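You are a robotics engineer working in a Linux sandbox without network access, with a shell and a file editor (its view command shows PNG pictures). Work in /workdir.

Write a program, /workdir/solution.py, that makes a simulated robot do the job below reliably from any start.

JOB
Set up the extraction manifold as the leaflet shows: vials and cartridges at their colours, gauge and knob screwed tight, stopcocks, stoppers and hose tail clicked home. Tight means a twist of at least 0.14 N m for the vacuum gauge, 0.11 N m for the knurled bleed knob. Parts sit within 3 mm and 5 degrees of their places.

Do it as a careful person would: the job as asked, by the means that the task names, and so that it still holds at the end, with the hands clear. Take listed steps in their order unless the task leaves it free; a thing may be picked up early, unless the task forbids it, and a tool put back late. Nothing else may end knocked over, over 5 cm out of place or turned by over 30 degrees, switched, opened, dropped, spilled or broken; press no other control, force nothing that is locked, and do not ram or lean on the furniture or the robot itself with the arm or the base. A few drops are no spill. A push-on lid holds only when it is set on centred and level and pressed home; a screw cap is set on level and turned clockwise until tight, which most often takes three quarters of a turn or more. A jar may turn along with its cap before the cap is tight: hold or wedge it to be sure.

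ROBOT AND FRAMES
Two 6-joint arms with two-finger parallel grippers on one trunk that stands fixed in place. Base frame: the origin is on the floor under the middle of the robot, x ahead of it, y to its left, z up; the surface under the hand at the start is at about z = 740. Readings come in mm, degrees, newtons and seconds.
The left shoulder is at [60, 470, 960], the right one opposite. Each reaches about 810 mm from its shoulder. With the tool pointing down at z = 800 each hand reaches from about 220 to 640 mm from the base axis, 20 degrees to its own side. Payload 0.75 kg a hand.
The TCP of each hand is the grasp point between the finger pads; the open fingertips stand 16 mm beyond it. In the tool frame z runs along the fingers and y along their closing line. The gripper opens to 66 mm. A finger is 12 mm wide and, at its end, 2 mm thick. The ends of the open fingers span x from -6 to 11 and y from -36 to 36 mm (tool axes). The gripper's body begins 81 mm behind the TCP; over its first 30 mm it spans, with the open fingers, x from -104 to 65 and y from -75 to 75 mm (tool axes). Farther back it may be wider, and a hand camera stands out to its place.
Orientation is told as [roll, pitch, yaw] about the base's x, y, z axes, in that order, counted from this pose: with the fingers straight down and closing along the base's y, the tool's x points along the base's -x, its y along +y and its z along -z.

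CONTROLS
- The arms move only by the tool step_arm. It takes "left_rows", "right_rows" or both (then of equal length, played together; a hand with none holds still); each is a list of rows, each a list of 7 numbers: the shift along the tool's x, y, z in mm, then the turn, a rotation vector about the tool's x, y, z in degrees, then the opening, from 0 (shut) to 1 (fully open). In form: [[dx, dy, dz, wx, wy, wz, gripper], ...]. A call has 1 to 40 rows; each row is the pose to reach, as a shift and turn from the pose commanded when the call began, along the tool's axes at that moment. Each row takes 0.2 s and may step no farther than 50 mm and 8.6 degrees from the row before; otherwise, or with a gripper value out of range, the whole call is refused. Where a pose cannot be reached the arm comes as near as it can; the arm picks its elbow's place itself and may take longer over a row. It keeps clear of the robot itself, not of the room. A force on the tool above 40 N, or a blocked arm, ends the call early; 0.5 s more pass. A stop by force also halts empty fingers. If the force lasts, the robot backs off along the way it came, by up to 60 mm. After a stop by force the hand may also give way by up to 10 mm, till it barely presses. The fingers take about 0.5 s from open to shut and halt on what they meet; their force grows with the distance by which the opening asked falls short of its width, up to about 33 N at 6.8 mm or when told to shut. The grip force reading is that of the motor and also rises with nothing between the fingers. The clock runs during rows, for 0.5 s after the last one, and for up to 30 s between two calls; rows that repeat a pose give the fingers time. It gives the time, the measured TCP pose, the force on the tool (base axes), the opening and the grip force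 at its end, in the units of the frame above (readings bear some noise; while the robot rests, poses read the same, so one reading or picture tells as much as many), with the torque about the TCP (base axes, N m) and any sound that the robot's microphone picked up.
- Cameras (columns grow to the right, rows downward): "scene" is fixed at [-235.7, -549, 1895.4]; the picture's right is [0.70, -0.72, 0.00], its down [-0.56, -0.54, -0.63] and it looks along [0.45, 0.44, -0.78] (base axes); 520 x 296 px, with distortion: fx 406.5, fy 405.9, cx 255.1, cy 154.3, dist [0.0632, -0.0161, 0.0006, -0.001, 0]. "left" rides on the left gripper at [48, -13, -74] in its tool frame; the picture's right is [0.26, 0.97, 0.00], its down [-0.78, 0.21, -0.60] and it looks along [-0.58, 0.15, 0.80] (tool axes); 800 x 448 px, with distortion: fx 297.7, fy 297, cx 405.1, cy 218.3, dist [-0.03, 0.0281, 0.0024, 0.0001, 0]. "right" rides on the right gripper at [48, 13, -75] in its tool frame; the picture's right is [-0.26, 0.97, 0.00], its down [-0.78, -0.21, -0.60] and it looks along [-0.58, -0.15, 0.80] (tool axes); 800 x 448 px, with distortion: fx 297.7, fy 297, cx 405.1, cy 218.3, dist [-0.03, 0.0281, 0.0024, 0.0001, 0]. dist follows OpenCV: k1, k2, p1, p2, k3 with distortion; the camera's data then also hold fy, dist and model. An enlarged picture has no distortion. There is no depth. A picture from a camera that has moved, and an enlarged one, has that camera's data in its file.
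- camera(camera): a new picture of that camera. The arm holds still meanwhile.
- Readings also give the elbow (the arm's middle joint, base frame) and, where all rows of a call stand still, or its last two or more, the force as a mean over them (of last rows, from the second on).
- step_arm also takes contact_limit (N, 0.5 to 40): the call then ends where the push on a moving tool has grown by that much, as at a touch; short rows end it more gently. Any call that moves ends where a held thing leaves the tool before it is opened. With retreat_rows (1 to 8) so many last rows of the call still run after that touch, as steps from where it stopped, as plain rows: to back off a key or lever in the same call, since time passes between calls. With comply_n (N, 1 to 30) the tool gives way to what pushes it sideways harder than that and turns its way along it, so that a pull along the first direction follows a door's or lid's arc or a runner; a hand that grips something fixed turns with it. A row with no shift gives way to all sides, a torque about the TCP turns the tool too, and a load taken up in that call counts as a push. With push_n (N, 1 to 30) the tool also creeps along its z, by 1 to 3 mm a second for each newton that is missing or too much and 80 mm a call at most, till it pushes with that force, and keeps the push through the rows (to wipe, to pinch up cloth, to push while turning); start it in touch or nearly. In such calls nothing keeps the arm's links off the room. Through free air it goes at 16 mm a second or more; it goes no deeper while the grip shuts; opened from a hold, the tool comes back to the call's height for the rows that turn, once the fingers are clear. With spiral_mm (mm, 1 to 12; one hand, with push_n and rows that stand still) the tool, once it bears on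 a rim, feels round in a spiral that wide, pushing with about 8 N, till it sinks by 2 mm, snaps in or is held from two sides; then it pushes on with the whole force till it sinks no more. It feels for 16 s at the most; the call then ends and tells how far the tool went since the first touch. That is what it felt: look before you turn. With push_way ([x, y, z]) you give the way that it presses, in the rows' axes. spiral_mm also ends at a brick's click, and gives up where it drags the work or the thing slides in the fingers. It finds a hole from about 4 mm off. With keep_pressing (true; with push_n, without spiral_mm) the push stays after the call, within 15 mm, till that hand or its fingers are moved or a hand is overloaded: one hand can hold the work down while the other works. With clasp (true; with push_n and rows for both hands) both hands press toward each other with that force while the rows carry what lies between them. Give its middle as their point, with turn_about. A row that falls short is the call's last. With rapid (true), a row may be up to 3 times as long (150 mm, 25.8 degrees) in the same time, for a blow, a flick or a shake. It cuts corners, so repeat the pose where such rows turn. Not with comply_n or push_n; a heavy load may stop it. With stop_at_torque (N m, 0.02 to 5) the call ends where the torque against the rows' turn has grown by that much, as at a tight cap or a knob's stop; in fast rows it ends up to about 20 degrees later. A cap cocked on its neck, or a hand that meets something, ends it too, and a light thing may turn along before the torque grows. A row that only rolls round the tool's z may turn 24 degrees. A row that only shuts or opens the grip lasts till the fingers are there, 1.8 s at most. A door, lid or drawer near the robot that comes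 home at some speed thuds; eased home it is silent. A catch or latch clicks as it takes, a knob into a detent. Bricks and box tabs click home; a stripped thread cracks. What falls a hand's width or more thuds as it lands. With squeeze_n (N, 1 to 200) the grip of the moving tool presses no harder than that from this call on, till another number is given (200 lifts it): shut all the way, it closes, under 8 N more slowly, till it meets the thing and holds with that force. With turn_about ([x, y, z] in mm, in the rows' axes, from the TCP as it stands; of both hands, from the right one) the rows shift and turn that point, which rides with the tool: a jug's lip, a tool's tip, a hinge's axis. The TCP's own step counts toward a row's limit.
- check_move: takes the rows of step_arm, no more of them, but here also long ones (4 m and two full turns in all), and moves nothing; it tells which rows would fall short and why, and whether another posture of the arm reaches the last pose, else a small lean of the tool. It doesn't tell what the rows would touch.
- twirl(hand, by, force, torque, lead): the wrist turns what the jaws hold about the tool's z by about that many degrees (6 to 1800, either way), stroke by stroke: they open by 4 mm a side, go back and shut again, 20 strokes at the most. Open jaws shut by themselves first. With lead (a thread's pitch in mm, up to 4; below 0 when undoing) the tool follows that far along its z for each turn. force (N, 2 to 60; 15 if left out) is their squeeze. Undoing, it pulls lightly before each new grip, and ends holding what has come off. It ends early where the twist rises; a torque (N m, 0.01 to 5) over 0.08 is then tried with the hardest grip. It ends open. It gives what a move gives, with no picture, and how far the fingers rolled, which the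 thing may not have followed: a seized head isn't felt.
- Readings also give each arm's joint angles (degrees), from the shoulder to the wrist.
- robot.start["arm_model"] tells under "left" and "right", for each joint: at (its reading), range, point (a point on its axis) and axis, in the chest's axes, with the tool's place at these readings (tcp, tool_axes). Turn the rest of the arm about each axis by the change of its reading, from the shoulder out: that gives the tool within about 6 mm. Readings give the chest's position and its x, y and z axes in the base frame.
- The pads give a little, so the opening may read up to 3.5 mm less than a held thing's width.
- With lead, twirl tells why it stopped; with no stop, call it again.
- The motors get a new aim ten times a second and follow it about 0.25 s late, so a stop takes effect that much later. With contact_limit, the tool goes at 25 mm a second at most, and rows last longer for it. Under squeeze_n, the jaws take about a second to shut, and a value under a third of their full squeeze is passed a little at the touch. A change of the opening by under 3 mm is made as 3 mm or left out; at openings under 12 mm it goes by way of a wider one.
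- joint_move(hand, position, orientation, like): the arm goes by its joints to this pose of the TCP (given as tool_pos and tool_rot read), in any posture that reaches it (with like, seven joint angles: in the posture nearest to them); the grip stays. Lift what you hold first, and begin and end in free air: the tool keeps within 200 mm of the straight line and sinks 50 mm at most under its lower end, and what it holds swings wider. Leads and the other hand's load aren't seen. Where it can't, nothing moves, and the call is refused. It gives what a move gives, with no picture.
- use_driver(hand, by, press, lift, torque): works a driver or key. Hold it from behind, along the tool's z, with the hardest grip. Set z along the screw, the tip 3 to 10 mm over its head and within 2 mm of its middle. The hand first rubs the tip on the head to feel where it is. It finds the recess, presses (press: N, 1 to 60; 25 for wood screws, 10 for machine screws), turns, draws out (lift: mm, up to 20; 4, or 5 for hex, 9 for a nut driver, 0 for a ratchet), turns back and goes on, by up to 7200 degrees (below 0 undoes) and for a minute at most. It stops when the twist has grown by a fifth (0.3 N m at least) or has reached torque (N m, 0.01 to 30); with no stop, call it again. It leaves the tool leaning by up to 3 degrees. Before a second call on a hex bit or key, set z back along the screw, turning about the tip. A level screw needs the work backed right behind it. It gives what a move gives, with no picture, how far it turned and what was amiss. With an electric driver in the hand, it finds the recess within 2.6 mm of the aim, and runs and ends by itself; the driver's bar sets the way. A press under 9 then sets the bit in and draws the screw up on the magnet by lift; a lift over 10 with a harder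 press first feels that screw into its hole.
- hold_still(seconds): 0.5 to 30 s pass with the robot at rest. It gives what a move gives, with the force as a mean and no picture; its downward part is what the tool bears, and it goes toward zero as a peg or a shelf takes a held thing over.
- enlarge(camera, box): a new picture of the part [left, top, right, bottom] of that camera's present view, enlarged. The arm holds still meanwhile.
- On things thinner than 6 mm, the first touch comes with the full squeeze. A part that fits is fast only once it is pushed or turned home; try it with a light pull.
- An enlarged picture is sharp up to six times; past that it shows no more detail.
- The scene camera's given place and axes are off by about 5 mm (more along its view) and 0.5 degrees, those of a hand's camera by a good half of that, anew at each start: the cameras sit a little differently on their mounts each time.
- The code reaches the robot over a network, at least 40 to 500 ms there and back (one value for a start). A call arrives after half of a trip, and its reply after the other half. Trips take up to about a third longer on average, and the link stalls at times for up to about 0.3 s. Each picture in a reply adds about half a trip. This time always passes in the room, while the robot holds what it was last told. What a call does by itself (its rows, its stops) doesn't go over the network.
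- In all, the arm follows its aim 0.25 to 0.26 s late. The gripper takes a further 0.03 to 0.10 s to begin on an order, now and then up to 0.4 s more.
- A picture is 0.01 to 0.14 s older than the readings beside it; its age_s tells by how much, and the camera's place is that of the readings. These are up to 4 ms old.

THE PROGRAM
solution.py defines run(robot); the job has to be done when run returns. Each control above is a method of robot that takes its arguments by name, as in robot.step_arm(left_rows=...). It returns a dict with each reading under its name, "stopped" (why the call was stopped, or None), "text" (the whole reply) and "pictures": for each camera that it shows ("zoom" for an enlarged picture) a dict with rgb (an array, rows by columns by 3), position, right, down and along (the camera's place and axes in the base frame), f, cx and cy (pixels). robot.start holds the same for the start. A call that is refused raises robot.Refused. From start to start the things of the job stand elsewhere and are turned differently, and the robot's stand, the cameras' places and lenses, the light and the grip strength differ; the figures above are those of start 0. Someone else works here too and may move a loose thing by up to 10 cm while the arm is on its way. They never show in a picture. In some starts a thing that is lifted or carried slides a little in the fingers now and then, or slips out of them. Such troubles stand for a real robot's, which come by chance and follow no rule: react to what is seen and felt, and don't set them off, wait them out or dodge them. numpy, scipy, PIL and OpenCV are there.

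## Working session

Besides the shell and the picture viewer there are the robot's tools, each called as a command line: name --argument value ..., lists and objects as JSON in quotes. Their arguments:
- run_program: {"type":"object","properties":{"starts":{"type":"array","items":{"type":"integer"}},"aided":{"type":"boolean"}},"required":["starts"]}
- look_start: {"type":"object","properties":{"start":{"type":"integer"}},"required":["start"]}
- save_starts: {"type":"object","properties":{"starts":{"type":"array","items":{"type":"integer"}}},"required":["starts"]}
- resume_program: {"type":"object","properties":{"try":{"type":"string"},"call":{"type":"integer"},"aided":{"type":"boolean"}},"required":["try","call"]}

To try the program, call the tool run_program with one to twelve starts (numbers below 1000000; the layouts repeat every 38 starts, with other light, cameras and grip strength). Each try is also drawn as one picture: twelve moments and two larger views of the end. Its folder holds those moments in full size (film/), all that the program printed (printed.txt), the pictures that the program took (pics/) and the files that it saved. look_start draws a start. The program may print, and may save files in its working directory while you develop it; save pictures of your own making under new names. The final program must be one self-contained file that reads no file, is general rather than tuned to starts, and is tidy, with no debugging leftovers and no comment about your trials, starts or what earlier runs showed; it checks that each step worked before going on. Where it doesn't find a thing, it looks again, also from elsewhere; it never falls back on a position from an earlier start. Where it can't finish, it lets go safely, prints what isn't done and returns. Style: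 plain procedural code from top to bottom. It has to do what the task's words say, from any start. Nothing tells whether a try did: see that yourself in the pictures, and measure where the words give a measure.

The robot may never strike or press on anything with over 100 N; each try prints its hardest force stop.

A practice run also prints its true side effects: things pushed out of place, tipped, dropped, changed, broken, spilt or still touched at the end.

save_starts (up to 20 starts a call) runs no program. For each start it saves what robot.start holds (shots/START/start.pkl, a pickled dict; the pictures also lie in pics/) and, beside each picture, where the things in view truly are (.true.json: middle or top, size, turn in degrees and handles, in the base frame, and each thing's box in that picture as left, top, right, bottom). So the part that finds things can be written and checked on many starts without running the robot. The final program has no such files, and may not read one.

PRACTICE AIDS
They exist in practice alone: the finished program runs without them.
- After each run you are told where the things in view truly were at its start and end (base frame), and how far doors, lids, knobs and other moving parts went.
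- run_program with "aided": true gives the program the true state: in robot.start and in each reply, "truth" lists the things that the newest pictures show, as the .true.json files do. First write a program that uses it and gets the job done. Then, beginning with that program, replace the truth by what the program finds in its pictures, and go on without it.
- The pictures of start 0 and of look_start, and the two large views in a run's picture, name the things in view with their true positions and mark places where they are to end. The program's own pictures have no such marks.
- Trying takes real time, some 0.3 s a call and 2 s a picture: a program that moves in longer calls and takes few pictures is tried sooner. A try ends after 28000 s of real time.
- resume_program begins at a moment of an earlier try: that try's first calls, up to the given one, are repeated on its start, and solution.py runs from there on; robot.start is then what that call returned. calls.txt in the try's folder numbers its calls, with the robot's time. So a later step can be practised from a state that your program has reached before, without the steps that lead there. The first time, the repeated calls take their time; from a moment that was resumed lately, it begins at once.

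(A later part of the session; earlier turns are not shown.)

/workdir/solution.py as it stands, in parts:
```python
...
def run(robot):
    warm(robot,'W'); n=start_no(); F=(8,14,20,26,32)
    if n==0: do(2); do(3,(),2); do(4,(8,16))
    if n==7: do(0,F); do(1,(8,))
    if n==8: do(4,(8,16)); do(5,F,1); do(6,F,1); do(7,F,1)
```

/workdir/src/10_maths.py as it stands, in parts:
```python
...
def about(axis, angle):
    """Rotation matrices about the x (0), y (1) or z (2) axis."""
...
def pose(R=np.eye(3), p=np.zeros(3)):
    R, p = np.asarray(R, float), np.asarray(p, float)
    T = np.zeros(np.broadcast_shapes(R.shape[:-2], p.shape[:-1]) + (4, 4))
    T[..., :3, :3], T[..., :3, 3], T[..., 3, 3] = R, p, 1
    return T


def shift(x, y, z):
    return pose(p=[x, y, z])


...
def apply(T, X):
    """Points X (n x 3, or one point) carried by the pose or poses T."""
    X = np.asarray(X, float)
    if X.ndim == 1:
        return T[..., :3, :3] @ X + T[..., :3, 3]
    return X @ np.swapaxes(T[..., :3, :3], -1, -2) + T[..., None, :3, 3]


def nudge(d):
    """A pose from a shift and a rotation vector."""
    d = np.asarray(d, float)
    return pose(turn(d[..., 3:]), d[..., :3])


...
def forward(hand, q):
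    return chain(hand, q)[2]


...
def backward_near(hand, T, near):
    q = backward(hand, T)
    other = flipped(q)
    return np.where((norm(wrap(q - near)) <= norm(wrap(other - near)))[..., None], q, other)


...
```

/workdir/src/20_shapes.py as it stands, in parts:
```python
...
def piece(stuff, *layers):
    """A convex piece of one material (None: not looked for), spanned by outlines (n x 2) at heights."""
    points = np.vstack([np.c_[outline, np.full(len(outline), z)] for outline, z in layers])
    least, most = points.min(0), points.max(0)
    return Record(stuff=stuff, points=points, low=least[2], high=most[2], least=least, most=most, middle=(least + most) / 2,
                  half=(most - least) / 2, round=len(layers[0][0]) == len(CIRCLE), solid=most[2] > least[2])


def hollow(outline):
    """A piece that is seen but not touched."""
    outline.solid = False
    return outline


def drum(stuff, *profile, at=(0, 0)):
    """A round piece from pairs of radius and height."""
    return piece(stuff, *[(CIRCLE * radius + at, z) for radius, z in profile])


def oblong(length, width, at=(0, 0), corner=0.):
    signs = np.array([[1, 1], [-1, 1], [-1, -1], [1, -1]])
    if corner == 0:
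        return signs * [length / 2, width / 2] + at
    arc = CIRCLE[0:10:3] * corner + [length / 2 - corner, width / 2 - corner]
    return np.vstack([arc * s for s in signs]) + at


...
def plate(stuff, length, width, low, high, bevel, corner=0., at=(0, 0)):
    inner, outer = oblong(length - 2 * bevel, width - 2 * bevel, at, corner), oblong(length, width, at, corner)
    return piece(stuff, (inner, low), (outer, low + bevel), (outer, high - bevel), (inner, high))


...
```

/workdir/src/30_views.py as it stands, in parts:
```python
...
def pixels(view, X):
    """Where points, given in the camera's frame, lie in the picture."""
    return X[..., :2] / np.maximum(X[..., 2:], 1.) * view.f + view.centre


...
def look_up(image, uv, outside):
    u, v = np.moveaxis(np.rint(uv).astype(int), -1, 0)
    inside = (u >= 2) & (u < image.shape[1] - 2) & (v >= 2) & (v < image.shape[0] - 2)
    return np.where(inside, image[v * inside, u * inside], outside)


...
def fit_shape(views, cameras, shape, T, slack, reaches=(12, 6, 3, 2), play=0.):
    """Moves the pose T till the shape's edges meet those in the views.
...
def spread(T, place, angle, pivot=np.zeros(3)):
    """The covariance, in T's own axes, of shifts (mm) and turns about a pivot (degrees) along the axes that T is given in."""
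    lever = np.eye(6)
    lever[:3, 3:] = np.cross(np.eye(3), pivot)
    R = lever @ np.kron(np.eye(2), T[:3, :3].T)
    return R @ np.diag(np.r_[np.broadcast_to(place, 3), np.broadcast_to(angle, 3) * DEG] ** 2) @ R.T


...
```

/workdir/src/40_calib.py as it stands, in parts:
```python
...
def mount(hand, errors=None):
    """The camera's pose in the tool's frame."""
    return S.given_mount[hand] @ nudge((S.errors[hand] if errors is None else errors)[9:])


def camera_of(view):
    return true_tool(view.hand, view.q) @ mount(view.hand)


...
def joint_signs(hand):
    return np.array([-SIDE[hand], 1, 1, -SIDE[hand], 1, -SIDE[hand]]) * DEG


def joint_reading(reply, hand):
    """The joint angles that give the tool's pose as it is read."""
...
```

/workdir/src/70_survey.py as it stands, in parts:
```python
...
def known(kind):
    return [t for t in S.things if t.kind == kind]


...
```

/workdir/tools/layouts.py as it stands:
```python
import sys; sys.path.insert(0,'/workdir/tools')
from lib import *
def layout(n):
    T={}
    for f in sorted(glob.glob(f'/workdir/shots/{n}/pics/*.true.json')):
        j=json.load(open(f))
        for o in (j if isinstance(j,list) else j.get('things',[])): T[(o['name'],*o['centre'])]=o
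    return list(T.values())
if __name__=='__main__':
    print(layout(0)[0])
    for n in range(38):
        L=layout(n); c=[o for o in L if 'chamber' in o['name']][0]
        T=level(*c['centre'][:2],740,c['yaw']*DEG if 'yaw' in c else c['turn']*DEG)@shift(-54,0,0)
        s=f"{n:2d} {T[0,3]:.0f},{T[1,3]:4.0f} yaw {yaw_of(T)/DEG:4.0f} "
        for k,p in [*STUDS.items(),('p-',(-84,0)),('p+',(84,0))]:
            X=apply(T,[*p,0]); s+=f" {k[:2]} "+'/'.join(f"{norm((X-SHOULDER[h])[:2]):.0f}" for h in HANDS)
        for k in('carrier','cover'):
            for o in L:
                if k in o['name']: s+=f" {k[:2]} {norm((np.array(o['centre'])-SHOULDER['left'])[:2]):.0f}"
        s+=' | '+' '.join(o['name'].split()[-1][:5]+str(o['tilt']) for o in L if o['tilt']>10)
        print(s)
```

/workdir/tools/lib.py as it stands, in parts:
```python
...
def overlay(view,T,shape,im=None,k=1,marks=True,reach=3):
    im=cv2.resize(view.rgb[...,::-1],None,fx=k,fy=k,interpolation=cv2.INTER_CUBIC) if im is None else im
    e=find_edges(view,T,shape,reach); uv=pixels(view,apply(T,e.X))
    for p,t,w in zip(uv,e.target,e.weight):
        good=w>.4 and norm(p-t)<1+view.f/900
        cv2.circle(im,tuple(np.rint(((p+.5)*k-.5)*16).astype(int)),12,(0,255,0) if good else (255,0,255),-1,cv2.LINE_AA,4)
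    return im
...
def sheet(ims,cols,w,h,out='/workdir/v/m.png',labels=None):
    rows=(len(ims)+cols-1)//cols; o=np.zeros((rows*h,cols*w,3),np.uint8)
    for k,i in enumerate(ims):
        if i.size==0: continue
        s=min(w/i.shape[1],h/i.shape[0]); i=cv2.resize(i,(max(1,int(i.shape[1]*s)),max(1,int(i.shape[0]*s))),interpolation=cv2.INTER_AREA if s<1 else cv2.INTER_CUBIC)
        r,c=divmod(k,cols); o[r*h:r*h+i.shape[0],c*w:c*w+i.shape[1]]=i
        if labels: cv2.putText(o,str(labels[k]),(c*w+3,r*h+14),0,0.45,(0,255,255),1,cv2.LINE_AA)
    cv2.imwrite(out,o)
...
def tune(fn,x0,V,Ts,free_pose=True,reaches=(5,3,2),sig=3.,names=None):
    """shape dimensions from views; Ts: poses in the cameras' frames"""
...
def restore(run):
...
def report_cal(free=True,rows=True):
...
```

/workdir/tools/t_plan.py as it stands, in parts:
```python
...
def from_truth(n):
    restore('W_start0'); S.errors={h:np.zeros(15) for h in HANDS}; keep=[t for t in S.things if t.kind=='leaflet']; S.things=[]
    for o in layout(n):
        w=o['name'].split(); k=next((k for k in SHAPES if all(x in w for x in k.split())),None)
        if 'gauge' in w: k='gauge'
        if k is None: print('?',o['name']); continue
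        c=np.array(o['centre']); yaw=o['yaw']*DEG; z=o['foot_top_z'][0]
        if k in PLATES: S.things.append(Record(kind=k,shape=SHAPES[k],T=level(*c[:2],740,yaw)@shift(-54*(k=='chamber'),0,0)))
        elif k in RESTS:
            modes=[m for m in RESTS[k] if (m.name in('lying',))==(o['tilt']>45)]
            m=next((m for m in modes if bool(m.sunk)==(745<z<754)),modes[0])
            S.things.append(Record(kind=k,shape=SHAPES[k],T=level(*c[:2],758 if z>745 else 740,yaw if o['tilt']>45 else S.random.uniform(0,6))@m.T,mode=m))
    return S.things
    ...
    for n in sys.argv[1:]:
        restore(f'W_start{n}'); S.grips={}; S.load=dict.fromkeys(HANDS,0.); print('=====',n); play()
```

```bash
cd /workdir && cut -c1-220 runs/019_start8/notes.txt | grep -v arrive
```

```text
9 plan cover left tilt 0 height 50.75 grip 0.91 take 1.27 total 1.63 direct 1.63 False
14   plate cover 0.95 408 [0.75 0.42 1.14 0.31 0.11 0.  ]
24   closed 23.40 of 23.80 32.70
26   grip cover 0.93 404 [-0.34  0.46 -0.18] [-0.17  0.01  0.03] sd [0.03 0.05 0.03 0.07 0.03 0.02]
26   turn 0.36
40   sink 0 [-0.06 -0.31 21.56] [3.3, -0.9, 2.7] 23.40
42   sink 0 [-0.17 -0.39 15.46] [1.6, -2.4, 1.9] 23.40
43   sink 0 [ 0.5  -0.4   8.98] [1.6, -0.9, 1.3] 23.40
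44   sink 0 [ 0.14 -0.34  3.06] [2.1, -0.9, 2.1] 23.40
46   sink 0 [ 0.28 -0.2   2.17] [2.6, -2.1, 5.5] 23.40
47   sink 5 [ 0.48 -0.29  1.57] [-2.8, 2.4, 4.8] 23.40
49   sink 10 [ 0.57 -0.25  1.36] [1.6, -0.3, 16.2] 23.40
49 put cover 1.36
50   press 8 [0. 0. 0.] [-0.9, 0.3, 15.1] 23.40
52   press 16 [ 0.07 -0.02 -0.2 ] [-3.5, 1.8, 21.4] 23.40
56   plate cover 0.84 397 [ 0.06  0.6   1.86  0.2   0.22 -0.08]
56 after True [ 0.06  0.6   1.86  0.2   0.22 -0.08]
56 plan stopper left tilt 40 height 21.50 grip 1.37 take 3.34 total 5.00 direct 5.00 False
64   refit stopper 0.76 0.76 106 [-0.14 -0.52  0.98] [ 0.63 -0.16 -4.27] [0.01 0.02 1.  ]
71   closed 11.20 of 13.00 32.80
73   grip stopper 0.84 103 [-0.08  0.36 -0.71] [1.99 0.13 2.69] sd [0.04 0.1  0.04 0.24 0.17 1.55]
73   turn 0.90
77   grip stopper 0.83 101 [ 0.04 -0.09  0.04] [-2.02 -0.14 -2.95] sd [0.04 0.11 0.05 0.25 0.17 1.44]
77   plate cover 0.80 370 [ 0.49 -1.66  0.64 -0.   -0.17 -0.05]
89   sink 0 [ 0.19 -0.04  7.27] [4.2, -2.5, 5.0] 11.20
91   sink 0 [ 0.59 -0.01  6.76] [0.9, -0.3, 9.0] 11.20
92   sink 5 [0.85 0.21 1.44] [0.2, -0.8, 6.1] 11.20
93   sink 0 [ 0.92 -0.15  1.23] [16.6, -5.2, 13.0] 11.20
95   sink 5 [ 0.83 -0.18  1.11] [-5.8, 4.2, 11.9] 11.20
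96   sink 10 [ 0.94 -0.07  0.72] [6.5, -1.6, 19.0] 11.20
96 put stopper 0.72
98   press 8 [-0.02 -0.02  0.1 ] [3.5, -0.5, 17.2] 11.20
99   press 14 [-0.06  0.02 -0.19] [-11.1, 3.4, 18.4] 11.20
100    >> 60 step_arm heard: snap
100   press 20 [ 0.35 -0.13 -1.48] [2.9, -1.0, 28.2] 11.20
102   press 26 [ 0.46 -0.11 -1.68] [-3.7, 1.5, 32.7] 11.20
103   press 32 [ -1.28  -0.31 -13.46] [-6.0, -0.4, 28.6] 12.20
108   refit stopper 0.42 0.52 107 [-0.21 -0.19  1.71] [ 0.14 -0.44  0.12] [ 0.   -0.01  1.  ]
108 after False [  0.44  -2.73 -11.1   -1.01   0.23 -15.29]
108 plan stopcock right tilt 50 height 34.50 grip 1.49 take 4.16 total 6.46 direct 6.46 False
124   refit stopcock 0.69 0.69 215 [-2.86 -0.12  1.71] [-0.16  0.53 -1.12] [-0.  0.  1.]
129   closed 10.60 of 11.90 33.30
131   grip stopcock 0.68 189 [0.7  0.43 2.07] [ 1.56 -0.66  2.28] sd [0.05 0.14 0.04 0.26 0.15 0.13]
131   turn 1.01
137   grip stopcock 0.64 171 [ 1.21 -0.19  0.47] [2.1  1.68 1.52] sd [0.07 0.26 0.1  0.28 0.17 0.19]
137   plate cover 0.83 162 [-0.13 -2.62  1.19 -0.11 -0.03  0.12]
163   sink 0 [-0.25 -0.54  4.84] [2.5, 3.6, 5.2] 10.40
164   sink 0 [-0.01 -1.25 -0.15] [-4.5, -8.4, 2.2] 10.40
164 put stopcock -0.15
166   press 8 [ 0.1   0.46 -0.44] [1.1, 3.0, 13.1] 10.40
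167   press 14 [ 0.25  0.59 -0.36] [-8.4, -13.9, 15.7] 10.40
168    >> 97 step_arm heard: snap
168   press 20 [ 0.4   0.71 -1.87] [-1.7, -5.6, 26.5] 10.40
170   press 26 [ 0.42  0.79 -2.09] [-10.3, -18.1, 29.8] 10.40
171    >> 99 step_arm stopped in row 3 (right hand): the force on the tool passed its limit at 40 N (the readings are from after the stop); the commanded pose is now the measured one
171   press 32 [ 0.83  0.8  -1.33] [4.4, 9.0, 1.8] 10.40
175   refit stopcock 0.74 0.74 187 [-1.83 -0.68  1.8 ] [-0.66  0.49  0.73] [0. 0. 1.]
175 after True [ 0.45 -3.85  1.77 -0.39 -0.09  1.07]
175 plan blue cartridge right tilt 50 height 50.00 grip 0.98 take 1.60 total 3.56 direct 3.56 False
183   refit blue cartridge 0.90 0.90 188 [-3.72  1.82 -0.23] [-0.45  0.01  1.48] [-0.01  0.02  1.  ]
193   closed 20.50 of 22.70 32.90
196   grip blue cartridge 0.66 149 [ 2.28 -1.12 -2.28] [ 1.12 -0.48 -0.42] sd [0.14 0.12 0.05 0.18 0.17 2.65]
196   turn 1.54
201   grip blue cartridge 0.80 144 [ 0.38 -0.03 -0.  ] [0.   0.52 0.37] sd [0.12 0.13 0.04 0.17 0.16 2.69]
201   plate cover 0.66 85 [-1.9  -0.16  0.15  0.01  0.02  0.32]
228   sink 0 [1.18 0.57 8.38] [14.7, 22.9, 0.7] 20.50
229   sink 5 [ 0.72 -1.77  7.99] [-5.8, -11.3, -4.0] 20.50
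231   sink 10 [ 0.19 -3.18  0.43] [4.4, 5.7, 3.7] 20.30
231 put blue cartridge 0.43
232   press 8 [ 0.51  0.28 -0.49] [12.3, 19.7, 9.3] 20.30
234   press 14 [-0.05 -1.19 -0.4 ] [-9.5, -14.8, 5.5] 20.30
235   press 20 [-0.05 -0.42 -1.28] [-7.3, -10.4, 14.3] 20.30
236   press 26 [-0.04 -0.9  -2.07] [5.0, 7.0, 24.2] 20.10
238   press 32 [ 0.79 -1.7  -7.72] [-0.6, -1.7, 27.1] 19.60
243   refit blue cartridge 0.50 0.50 186 [-0.69  3.72 -0.42] [-0.43  1.21  0.87] [ 0.01 -0.    1.  ]
243 after True [ -1.36   0.05  -6.69  -0.56  -0.34 -13.28]
```

```bash
cd /workdir && cat > tools/show.py <<'E'
"""dev: show.py RUN n n n ... : a sheet of logged views; without numbers a list"""
import sys; sys.path.insert(0,'/workdir/tools')
from lib import *
os.system('rm -f /workdir/v/m.png'); ims=[]; labels=[]; args=sys.argv[1:]; cols=3
for a in args:
    if 'start' in a:
        D=pickle.load(open(f'/workdir/runs/{a}/log.pkl','rb')); run=a
        if a==args[-1]:
            for d in D['views']: print(d['n'],d['hand'][0],round(D['log'][d['call']-1][2].get('time_s',0) or max(l[2].get('time_s',0) for l in D['log'][:d['call']])),d['tag'],round(d['f']/298,1),end='; ')
    elif a[0]=='c': cols=int(a[1:])
    else:
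        d=D['views'][int(a)]; ims.append(cv2.imdecode(d['png'],1)[...,::-1]); labels.append(f"{run[:3]}/{run.split('start')[1]} #{a} {d['tag']}")
if ims: w=1600//cols; sheet(ims,cols,w,int(w*.56),labels=labels)
E
python tools/show.py 019_start7; echo; python tools/show.py 019_start0; echo;  python tools/show.py 019_start8
```

```text
0 l 19 hose tail 3.1; 1 l 30 hose tail 3.9; 2 l 40 hose tail 3.9; 3 l 40 hose tail 1.5; 4 l 79 hose tail 3.1; 5 l 89 knob 3.1; 6 l 101 knob 3.1; 7 l 109 knob 3.1; 8 l 109 knob 1.5; 9 l 143 knob 3.1; 10 r 160 gauge 2.6; 11 r 177 gauge 2.1; 12 r 199 gauge 2.6; 13 l 213 gauge 2.5; 14 l 226 gauge 2.0; 15 l 232 gauge 2.0; 16 l 232 gauge 1.5; 17 l 265 gauge 2.5; 
0 l 15 carrier 1.0; 1 l 24 carrier 1.0; 2 l 88 carrier 1.0; 3 l 100 red vial 2.8; 4 l 113 red vial 2.1; 5 l 124 red vial 2.1; 6 l 124 red vial 1.5; 7 l 157 red vial 2.8; 8 l 165 yellow vial 2.8; 9 l 176 yellow vial 2.1; 10 l 185 yellow vial 2.1; 11 l 185 yellow vial 1.5; 12 l 211 yellow vial 2.8; 13 l 218 cover 1.0; 14 l 228 cover 1.0; 15 l 274 cover 1.0; 
0 l 14 cover 1.0; 1 l 26 cover 1.0; 2 l 56 cover 1.0; 3 l 64 stopper 3.1; 4 l 73 stopper 3.8; 5 l 77 stopper 3.8; 6 l 77 stopper 1.5; 7 l 108 stopper 3.1; 8 r 124 stopcock 3.1; 9 r 131 stopcock 2.7; 10 r 137 stopcock 2.7; 11 r 137 stopcock 1.5; 12 r 175 stopcock 3.1; 13 r 183 blue cartridge 1.8; 14 r 196 blue cartridge 1.2; 15 r 201 blue cartridge 1.2; 16 r 201 blue cartridge 1.5; 17 r 243 blue cartridge 1.7; 
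```

```bash
cd /workdir && python tools/show.py 019_start7 1 3 4 5 7 8 9 16 17 019_start0 2 11 15
```

```text
(no output)
```

View /workdir/v/m.png

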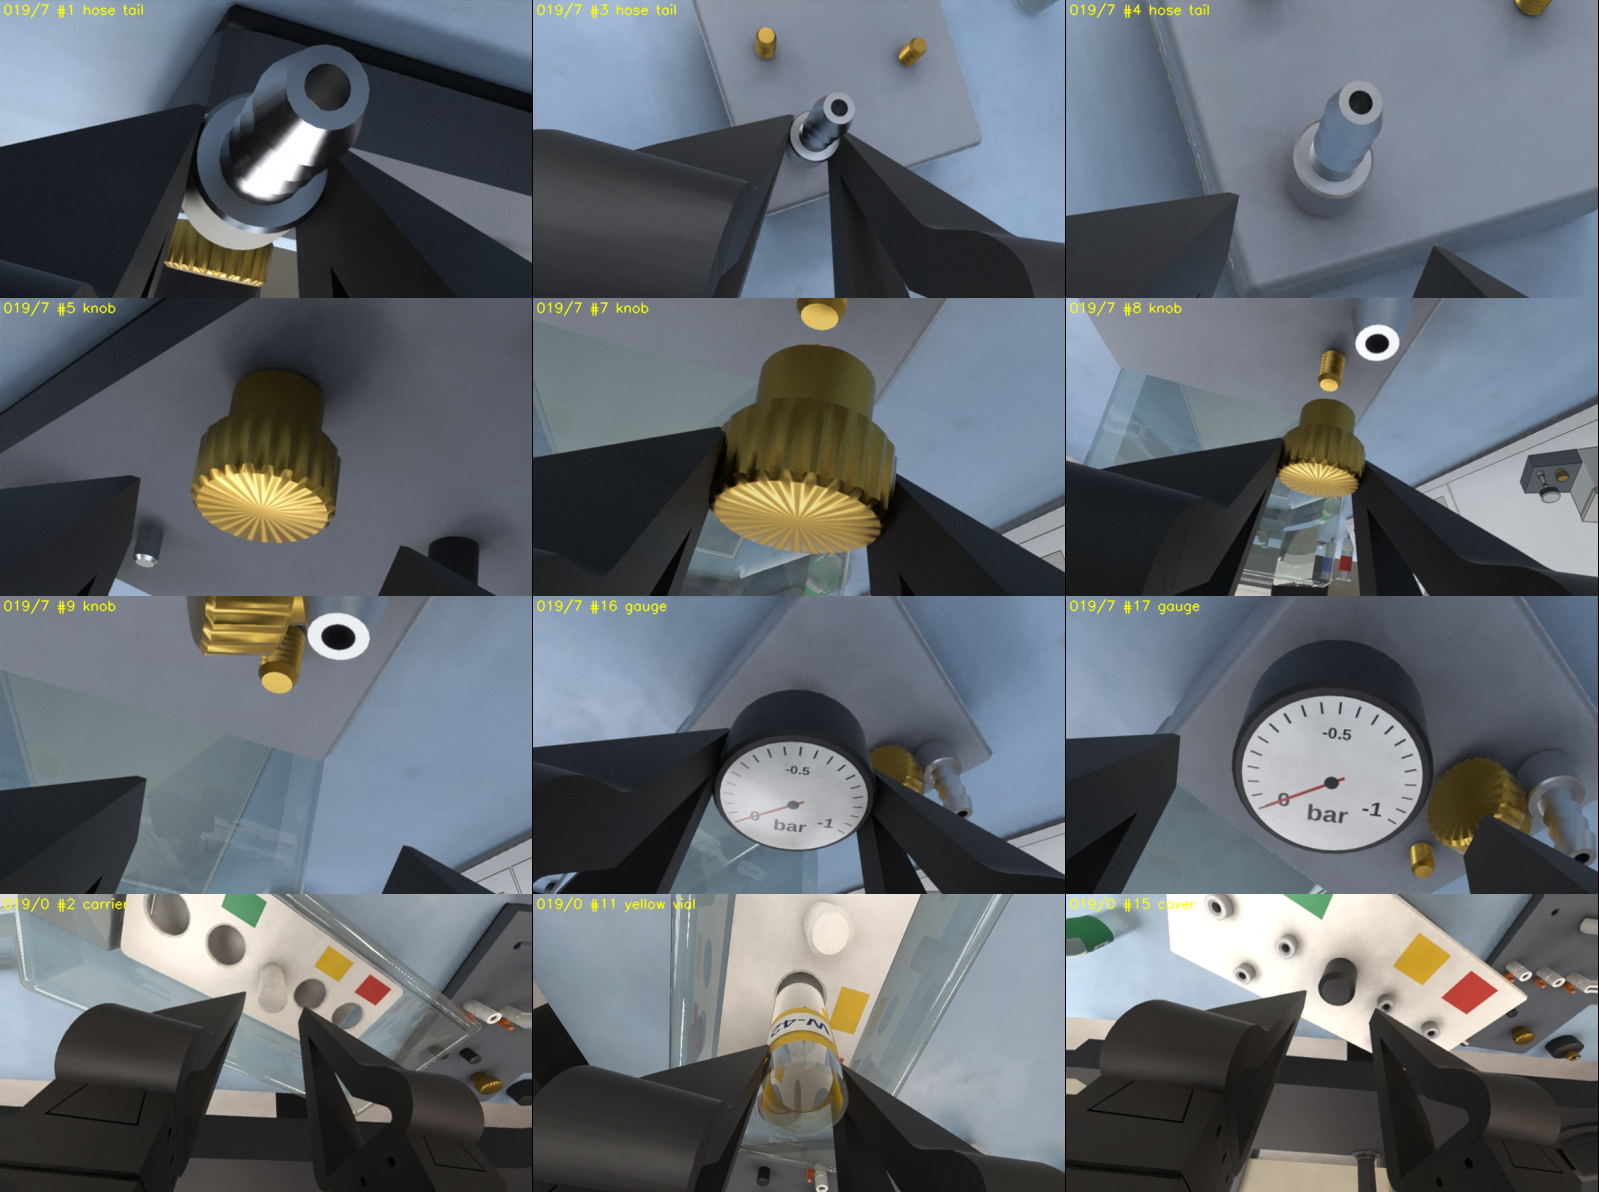

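```bash
cd /workdir && cat > /tmp/a.py <<'E'
import sys; sys.path.insert(0,'/workdir/tools')
from lib import *
os.system('rm -f /workdir/v/m.png')
D,V=restore('019_start7'); ch=known('chamber')[0]; ims=[]
for k in (3,8,9,16):
    v=V[k]; f=fit_shape([v],[camera_of(v)],ch.shape,ch.T,spread(ch.T,[4,4,2],[.5,.5,2]),(12,6,3,2)); print(k,f.share,gap(ch.T,f.T)*[1,1,1,57,57,57])
    ims.append(overlay(v,inv(camera_of(v))@f.T,ch.shape))
G=shift(PAD_MIDDLE,0,FINGERTIP-8)@pose(about(1,np.pi+40*DEG))@shift(0,0,-20)
for k in (6,7):
    v=V[k]; f=fit_shape([v],[mount('left')],SHAPES['knob'],G,spread(G,4,3),(40,20,12,6,3,2)); print(k,f.share,f.T[:3,3],f.T[:3,2],apply(f.T,[0,0,20]))
    ims.append(overlay(v,inv(mount('left'))@f.T,SHAPES['knob']))
sheet(ims,2,800,448)
E
python /tmp/a.py
```

```text
3 0.8076239020253163 [ 0.19 -0.47  1.92 -0.26  0.07  0.28]
8 0.5871854760229308 [-0.83  1.03  1.01  0.45  0.03 -0.01]
9 0.5322537105924788 [-1.43 -0.22  0.23  0.15 -0.44  0.21]
16 0.482179434688519 [-0.13  0.33  1.65 -0.26  0.16 -0.12]
6 0.8449552613015637 [14.88 -0.44 25.  ] [-0.64 -0.   -0.77] [ 2.13 -0.48  9.59]
7 0.834032865820479 [15.11 -0.42 24.96] [-0.64 -0.   -0.77] [ 2.27 -0.47  9.62]
```

View /workdir/v/m.png

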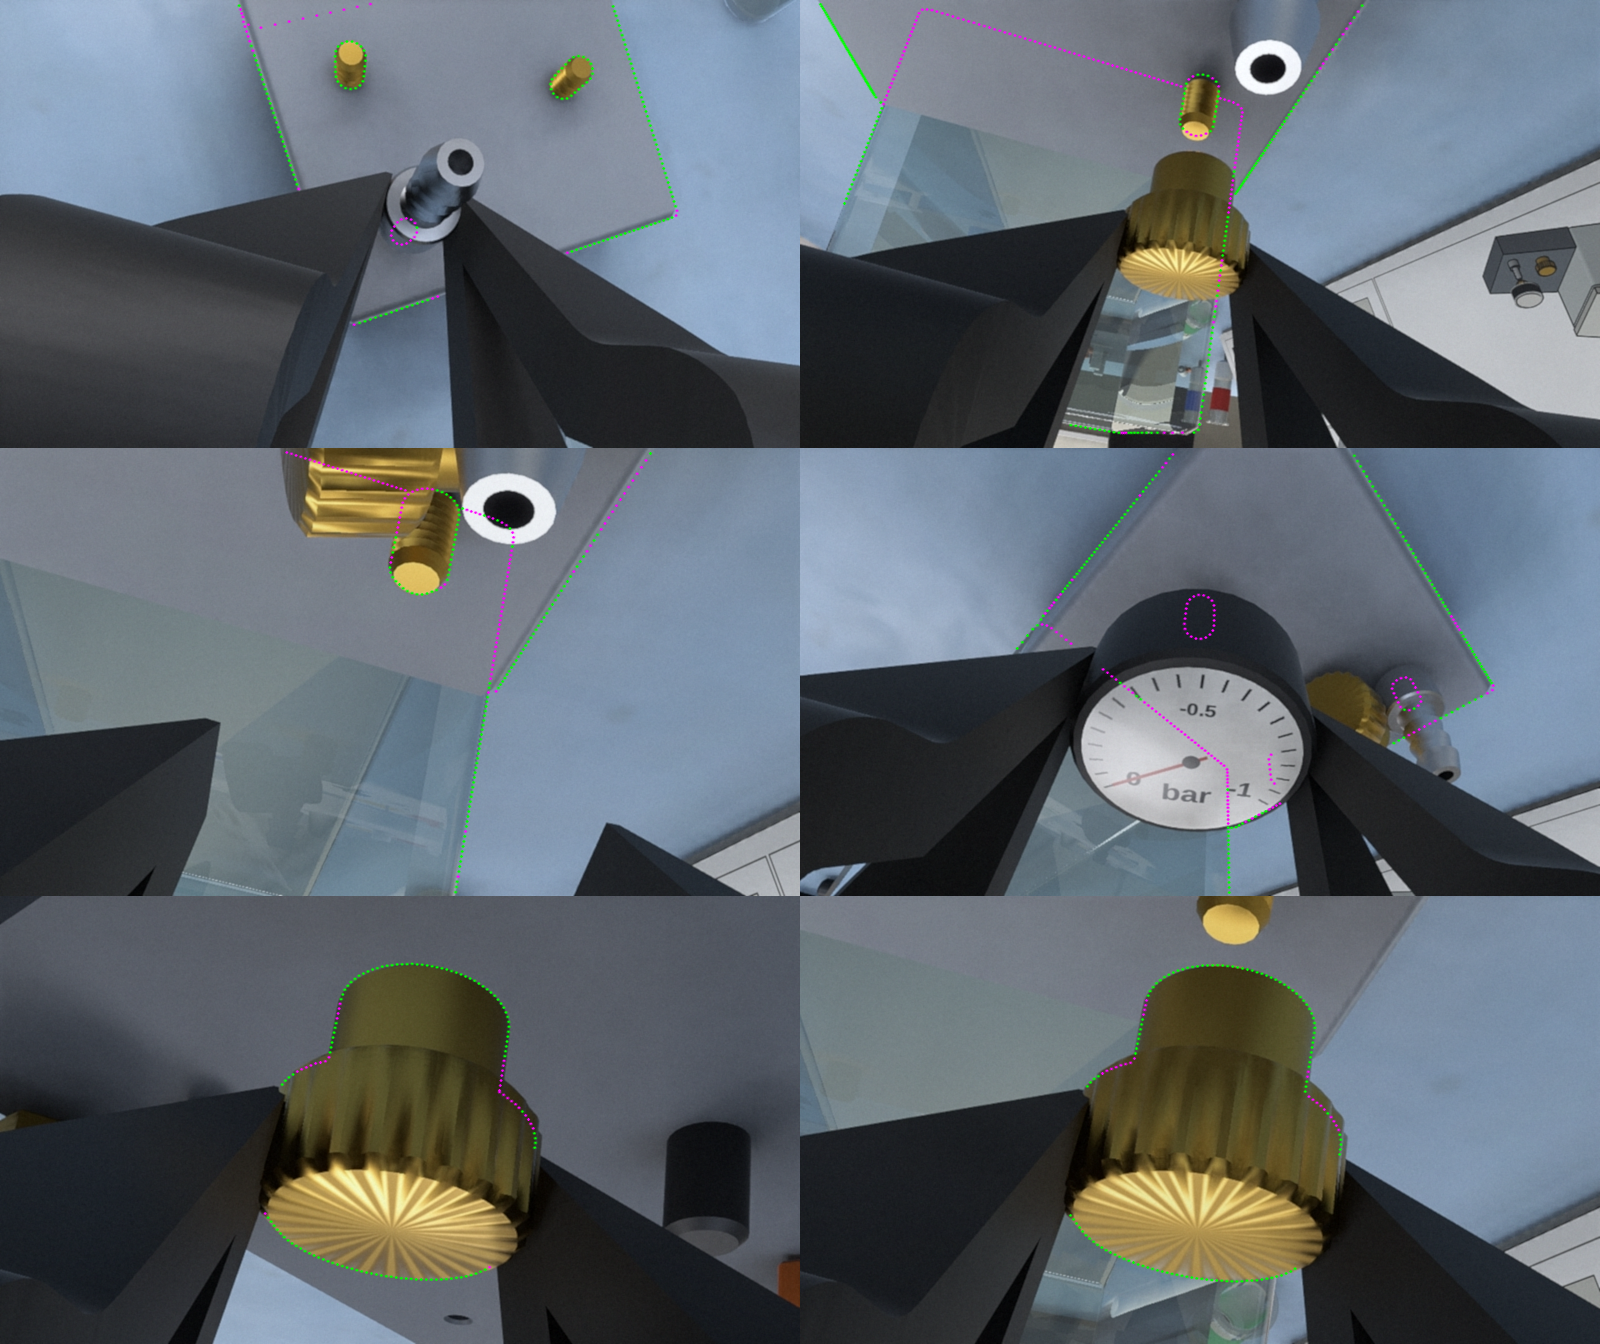

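```bash
cd /workdir && python - <<'E'
import sys; sys.path.insert(0,'/workdir/tools')
from layouts import *
seen=set()
for n in range(38):
  for o in layout(n):
    k=(o['name'].replace('red ','').replace('blue ','').replace('green ','').replace('yellow ',''),o['tilt'],tuple(o['foot_top_z']))
    if k not in seen: seen.add(k); print(n,k,o['size'],{a:b for a,b in o.items() if a not in('name','centre','size','yaw','tilt','foot_top_z','box')})
E
cat > /tmp/a.py <<'E'
import sys; sys.path.insert(0,'/workdir/tools')
from lib import *
for n in (0,7,30,8,21):
    restore(f'W_start{n}'); report_cal(True,False)
E
python /tmp/a.py
```

```text
0 ('glass manifold chamber', 0, (740.0, 855.0)) [348.0, 110.0, 115.0] {}
0 ('vial carrier', 0, (740.0, 836.0)) [220.0, 90.0, 96.0] {}
0 ('manifold cover', 0, (740.0, 804.0)) [240.0, 110.0, 64.0] {}
0 ('collection vial', 0, (740.0, 832.0)) [28.0, 28.0, 92.0] {}
0 ('extraction cartridge', 0, (748.0, 833.0)) [27.0, 27.0, 85.0] {}
0 ('extraction cartridge', 0, (740.0, 825.0)) [27.0, 27.0, 85.0] {}
0 ('stopcock', 0, (750.0, 788.0)) [12.0, 20.0, 38.0] {}
0 ('stopcock', 90, (737.0, 753.0)) [12.0, 20.0, 38.0] {}
0 ('port stopper', 0, (750.0, 776.0)) [13.0, 13.0, 26.0] {}
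7 ('extraction cartridge', 88, (732.0, 772.0)) [27.0, 27.0, 85.0] {}
7 ('port stopper', 90, (740.0, 753.0)) [13.0, 13.0, 26.0] {}
8 ('extraction cartridge', 89, (733.0, 770.0)) [27.0, 27.0, 85.0] {}
8 ('vacuum gauge', 63, (729.0, 792.0)) [44.0, 44.0, 37.0] {}
18 ('extraction cartridge', 88, (734.0, 769.0)) [27.0, 27.0, 85.0] {}
26 ('extraction cartridge', 2, (739.0, 826.0)) [27.0, 27.0, 85.0] {}
26 ('extraction cartridge', 77, (732.0, 782.0)) [27.0, 27.0, 85.0] {}
left [-0.04  0.22  0.46  1.91  0.56 -1.33 -0.01 -0.1   0.17 -1.3   0.38 -8.31  0.07 -0.06 -0.11]
right [ 0.03  0.14 -0.88  1.56 -0.54  1.13 -0.01  0.1  -0.07 -0.64  0.96 -1.96 -0.45 -0.08 -0.05]
{'chamber': -1.3, 'tray': 0.9, 'cover': -3.7, 'carrier': -1.1}
misfit [ 2.11  3.25 20.48]
left [ 0.83  0.04  0.46 -0.27  0.73  3.09 -0.02 -0.04  0.12 -0.64  0.92  6.7   0.08  0.04 -0.23]
right [ 1.32  0.36 -0.2  -1.77 -1.71 -1.54 -0.02 -0.01  0.   -0.39  0.63 -0.34  0.11 -0.11 -0.03]
{'chamber': -0.8, 'tray': -0.9, 'cover': -1.7, 'carrier': -0.5}
misfit [ 1.55  3.01 18.41]
left [ 0.37  0.21  0.15 -1.94 -1.88 -2.35 -0.03 -0.02  0.1  -3.11  0.81 -2.09  0.18 -0.03 -0.25]
right [ 0.52  0.07 -0.02 -2.   -1.45 -3.99  0.01  0.05  0.2  -0.76 -0.64 -0.84 -0.22  0.44  0.18]
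{'chamber': -2.4, 'tray': -1.4, 'cover': -1.3, 'carrier': -0.8}
misfit [ 1.56  3.19 27.27]
left [-0.63 -0.04 -0.13  1.97  2.55 -2.8  -0.04 -0.01  0.09  0.89 -1.31  2.41 -0.16  0.02 -0.15]
right [ 1.16  0.31 -0.2  -2.97  2.07 -2.08 -0.03 -0.04  0.09 -2.66 -1.03 -0.34  0.22 -0.14 -0.12]
{'chamber': 2.2, 'tray': 1.0, 'cover': 2.5, 'carrier': 1.7}
misfit [ 2.58  5.07 26.34]
left [-0.3  -0.14 -0.39 -1.69 -1.28 -0.66 -0.02 -0.01  0.06  0.7   4.36 -0.4  -0.    0.14  0.07]
right [-1.26 -0.31  0.04  0.34  2.04  2.51 -0.01  0.02 -0.06  1.05  1.55  4.33  0.01 -0.03  0.04]
{'chamber': 3.2, 'tray': 2.3, 'cover': 6.6, 'carrier': 3.3}
misfit [ 2.19  3.35 19.24]
```

```bash
cd /workdir && cat > /tmp/a.py <<'E'
import sys; sys.path.insert(0,'/workdir/tools')
from lib import *
def fn(x):
    bl,bw,bx,b0,b1,bev,s0,s1,gx,gy,kx,ky,g0,g1,gl,gw,sr=x
    return [piece("block", *[(oblong(bl - 2 * b, bw - 2 * b, (bx, 0), 1.5), z) for b, z in ((0, b0), (0, b1-bev), (bev, b1))]),
                *[drum("brass", (sr, s0), (sr, s1-1.4), (sr-1.35, s1), at=at) for at in ((gx,gy),(kx,ky))],
                hollow(plate("clear", gl, gw, g0, g1, 1.1, 4.5))]
x0=[108,110,174,-1,38.5,2.9,38.6,49.5,180.2,28.2,162.2,-32.1,-1.5,113.5,240,110,3.85]
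Vs=[];Ts=[]
for run in ('018_start0','018_start7','018_start30','018_start8','018_start21','015_start0','015_start7','015_start30','019_start7'):
    try: D,V=restore(run)
    except Exception as e: print(run,e); continue
    ch=known('chamber')[0]; n=0
    for v in V:
        C=camera_of(v); X=apply(inv(C),apply(ch.T,[174,0,38]))
        if 50<X[2]<330 and not look_up(v.hidden,pixels(v,X[None]),1)[0]:
            f=fit_shape([v],[C],ch.shape,ch.T,spread(ch.T,4,1),(10,5,3,2))
            if f.share>.6 and f.counts[0]>90:
                v.hand0=v.hand; v.hand=run+v.hand; Vs.append(v); Ts.append(inv(C)@f.T); n+=1
    globals().setdefault('LK',{}).update({run+h:S.likeness[h] for h in HANDS}); globals().setdefault('GN',{}).update({run+h:S.gain[h] for h in HANDS}); print(run,n); del D,V
S.likeness=LK; S.gain=GN
print('bl,bw,bx,b0,b1,bev,s0,s1,gx,gy,kx,ky,g0,g1,gl,gw,sr')
x,Ts=tune(fn,x0,Vs,Ts,reaches=(4,3,2,2),sig=1.5)
E
python /tmp/a.py
```

```text
018_start0 9
018_start7 8
018_start30 13
018_start8 9
018_start21 14
015_start0 0
015_start7 0
015_start30 0
019_start7 1
bl,bw,bx,b0,b1,bev,s0,s1,gx,gy,kx,ky,g0,g1,gl,gw,sr
tuned [106.75 109.68 175.    -1.03  39.01   3.07  38.88  49.44 180.58  28.36 162.57 -32.02  -0.73 113.06 240.19 110.18   3.81] +- [0.12 0.13 0.17 0.29 0.47 0.45 0.27 0.26 0.18 0.04 0.17 0.04 0.29 0.24 0.32 0.14 0.01] res 0.19 9638
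```

```bash
cd /workdir && cat > /tmp/a.py <<'E'
import sys; sys.path.insert(0,'/workdir/tools')
from lib import *
D,V=restore(sys.argv[1]); t0,t1=map(float,sys.argv[2:4]); hand=sys.argv[4]
aim=None; S.load=dict.fromkeys(HANDS,0.); S.trim={h:np.zeros((2,6)) for h in HANDS}
for k,kw,r,_ in D['log']:
    if k=='joint_move' and kw['hand']==hand: aim=np.delete(kw['like'],2)*joint_signs(hand); q=joint_reading(r,hand)
    if k=='step_arm' and hand+'_rows' in kw:
        rows=np.array(kw[hand+'_rows']); T0=forward(hand,aim); A=[]
        for row in rows: aim=backward_near(hand,T0@nudge(row[:6]*[1,1,1,DEG,DEG,DEG]),aim); A.append(aim)
        q1=joint_reading(r,hand); sag,fr=lag(hand,q1)
        if t0<=r['time_s']<=t1:
            print(round(r['time_s']),len(rows),'moved',(q1-q)/DEG,'lead',(A[-2]-sag-q1)/DEG,'end',(A[-1]-sag-q1)/DEG)
        q=q1
print(fr/DEG)
E
python /tmp/a.py 019_start7 40 55 left; python /tmp/a.py 019_start7 232 249 left; python /tmp/a.py 019_start8 137 163 right; grep arrive runs/019_start8/notes.txt | sed -n 8,40p
```

```text
44 6 moved [-0.12  0.31  0.8   0.26 -1.53  0.08] lead [-0.05  1.15  0.59 -0.08 -0.3   0.4 ] end [ 0.03 -0.18  0.16 -0.18 -0.04  0.19]
45 4 moved [ 0.05 -0.01  0.42 -0.22 -0.38  0.54] lead [ 0.07  1.45  0.28 -0.07 -0.32  0.21] end [-0.    0.18 -0.2  -0.01 -0.05 -0.06]
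47 5 moved [ 0.    0.19 -0.31 -0.02  0.09 -0.16] lead [-0.01  1.45 -0.38  0.08 -0.43 -0.18] end [-0.01  0.08  0.05  0.02 -0.15  0.07]
49 5 moved [ 0.01 -0.02  0.2   0.09 -0.44  0.14] lead [-0.02  0.13  0.28  0.02 -0.07  0.19] end [-0.02  0.13 -0.12 -0.05  0.25 -0.03]
51 5 moved [ 0.    0.25 -0.16 -0.07  0.41  0.08] lead [-0.02  1.27 -0.37 -0.05  0.16 -0.33] end [-0.02 -0.12 -0.01  0.01 -0.09 -0.12]
53 5 moved [ 0.   -0.16  0.02 -0.07 -0.07 -0.09] lead [-0.02 -1.35  0.34  0.13 -0.27 -0.32] end [-0.02 -0.02 -0.01  0.08 -0.06 -0.08]
[0.17 1.08 0.46 0.12 0.22 0.18]
235 6 moved [-0.02  1.    0.37 -0.07 -1.2   0.5 ] lead [-0.15  1.03  0.2  -0.15 -0.39  0.08] end [-0.01 -0.2  -0.1  -0.02 -0.17  0.02]
237 5 moved [ 0.01 -0.2  -0.05 -0.11 -0.43  0.22] lead [-0.02 -1.22 -0.36 -0.12 -0.07 -0.03] end [-0.02 -0.06 -0.06  0.05  0.2  -0.15]
239 5 moved [ 0.02 -0.04  0.02  0.02  0.34 -0.19] lead [-0.04 -0.01 -0.08 -0.16  0.13 -0.07] end [-0.04 -0.01 -0.08  0.02 -0.06  0.02]
241 5 moved [-0.04  0.62 -0.01 -0.47 -0.56  0.25] lead [-0.14  1.02  0.38  0.15 -0.32  0.05] end [-0.   -0.14  0.09  0.36 -0.16  0.01]
243 5 moved [ 0.02 -0.06  0.16  0.46 -0.17  0.14] lead [-0.02 -0.11  0.32  0.09 -0.25 -0.05] end [-0.02 -0.11 -0.02 -0.07 -0.04 -0.11]
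245 5 moved [-0.02  0.01 -0.07  0.05  0.09 -0.03] lead [ 0.   -0.12  0.05 -0.28  0.09 -0.15] end [ 0.   -0.12  0.05 -0.16 -0.12 -0.11]
247 5 moved [-0.   -0.04  0.22 -0.25 -0.39 -0.1 ] lead [ 0.   -0.08  0.17 -0.11  0.07 -0.09] end [ 0.   -0.08 -0.16  0.05  0.25 -0.03]
249 4 moved [-0.    0.37  0.03 -0.52 -0.26  0.51] lead [ 0.    1.16  0.16  0.31 -0.12 -0.31] end [ 0.    1.16  0.16  0.31 -0.12 -0.31]
[0.17 1.08 0.46 0.12 0.22 0.18]
137 24 moved [   3.86   33.51  -96.48  102.56    1.42 -138.13] lead [ 0.08 -1.32  0.19 -0.18  0.18  0.17] end [-0.04  0.08 -0.34  0.01  0.28 -0.12]
139 7 moved [-0.56 -2.    6.53  3.11 -6.36 -4.39] lead [-0.21 -1.45  0.32  0.02  0.13  0.04] end [-0.09 -0.11 -0.15 -0.14  0.15  0.29]
141 5 moved [-0.11 -0.03 -0.41 -0.5  -0.01  0.52] lead [-0.14 -1.5  -0.21  0.2   0.18  0.02] end [-0.   -0.11  0.23  0.32  0.18 -0.16]
143 5 moved [-0.01 -0.03  0.4   0.33  0.2  -0.  ] lead [ 0.14 -1.52  0.28  0.12  0.02 -0.35] end [ 0.02 -0.11 -0.11  0.04  0.   -0.22]
144 5 moved [ 0.02 -0.03 -0.42  0.48 -0.22 -0.77] lead [ 0.16 -0.1  -0.08 -0.3   0.2   0.3 ] end [ 0.02 -0.1   0.29 -0.41  0.18  0.49]
146 6 moved [ 0.01 -0.05  0.32 -0.03  0.53  0.28] lead [ 0.18 -0.05  0.35 -0.49 -0.38  0.4 ] end [ 0.03 -0.05  0.03 -0.43 -0.32  0.28]
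148 5 moved [ 0.    0.06  0.27 -0.59 -0.62  0.39] lead [ 0.2  -0.11  0.11  0.01  0.35  0.14] end [ 0.04 -0.11 -0.23  0.12  0.22 -0.05]
149 5 moved [ 0.02 -0.07 -0.25  0.72  0.03 -0.59] lead [ 0.2  -0.04 -0.32 -0.49  0.06  0.36] end [ 0.03 -0.04 -0.01 -0.56  0.21  0.53]
151 5 moved [ 0.01  0.24  0.52 -1.2  -0.23  1.19] lead [ 0.02  1.34  0.2   0.44 -0.   -0.33] end [ 0.02 -0.09 -0.1   0.46 -0.1  -0.43]
153 5 moved [ 0.    0.02 -0.33  1.01 -0.21 -1.05] lead [ 0.02 -0.11 -0.06 -0.53  0.06  0.52] end [ 0.02 -0.11  0.24 -0.51  0.03  0.56]
154 5 moved [-0.03 -0.05  0.61 -0.01  0.22 -0.01] lead [ 0.05 -0.06 -0.08 -0.49 -0.19  0.61] end [ 0.05 -0.06 -0.35 -0.53 -0.19  0.63]
156 6 moved [ 0.02 -0.02 -0.43 -0.4  -0.27  0.27] lead [ 0.2  -0.04 -0.18 -0.17  0.1   0.46] end [ 0.03 -0.04  0.09 -0.17  0.08  0.42]
158 5 moved [-0.02 -0.07 -0.12  0.59  0.58 -0.3 ] lead [ 0.05  0.03  0.48 -0.8  -0.52  0.89] end [ 0.05  0.03  0.21 -0.78 -0.48  0.78]
159 5 moved [ 0.04  0.08  0.69 -0.88 -0.52  0.82] lead [ 0.19  1.37 -0.11 -0.    0.07  0.19] end [ 0.01 -0.05 -0.43  0.06 -0.04  0.02]
161 6 moved [-0.01 -0.03 -0.    0.24 -0.47 -0.04] lead [ 0.02 -0.02 -0.75 -0.13  0.42 -0.1 ] end [ 0.02 -0.02 -0.48 -0.14  0.42  0.  ]
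163 4 moved [-0.    0.04  0.59 -0.27 -0.7   0.  ] lead [ 0.02  1.62 -0.28 -0.09  0.44  0.33] end [ 0.02  1.62 -0.28 -0.09  0.44  0.33]
[0.17 1.34 0.57 0.12 0.22 0.18]
39   arrive [0.25 0.13 0.66]
68   arrive [ 0.64 -1.52  1.36]
70   arrive [ 0.19  0.   -0.08]
80   arrive [-1.67 -0.18 -0.99]
81   arrive [-0.26  0.41  0.9 ]
83   arrive [ 0.85 -0.18 -0.77]
84   arrive [0.51 0.26 1.32]
86   arrive [-1.19  0.1   0.74]
88   arrive [ 0.06 -0.01 -0.38]
128   arrive [ 0.02 -0.35  0.51]
139   arrive [ 0.77 -0.22  1.68]
141   arrive [-2.06 -0.44 -2.11]
143   arrive [-0.52  1.01  1.36]
144   arrive [-0.5  -1.46 -2.92]
146   arrive [0.69 0.91 0.52]
148   arrive [-0.59  0.66  1.55]
151   arrive [-0.7   1.37  1.1 ]
153   arrive [ 0.37 -1.17 -1.61]
154   arrive [1.3  1.55 3.23]
156   arrive [-0.31 -0.4  -1.35]
158   arrive [ 0.95  0.31 -1.47]
159   arrive [0.51 1.76 3.45]
187   arrive [0.44 1.63 3.7 ]
189   arrive [1.23 0.69 2.  ]
191   arrive [0.53 0.75 1.33]
203   arrive [1.03 0.34 5.38]
205   arrive [ 1.28 -0.72 -8.19]
207   arrive [-0.99  0.86  3.83]
209   arrive [ 1.69 -0.97  5.48]
211   arrive [ 1.51 -0.53 -0.2 ]
212   arrive [ 0.89 -0.23 -1.21]
216   arrive [-0.2   0.6  -0.68]
217   arrive [ 0.63  0.2  -2.56]
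```

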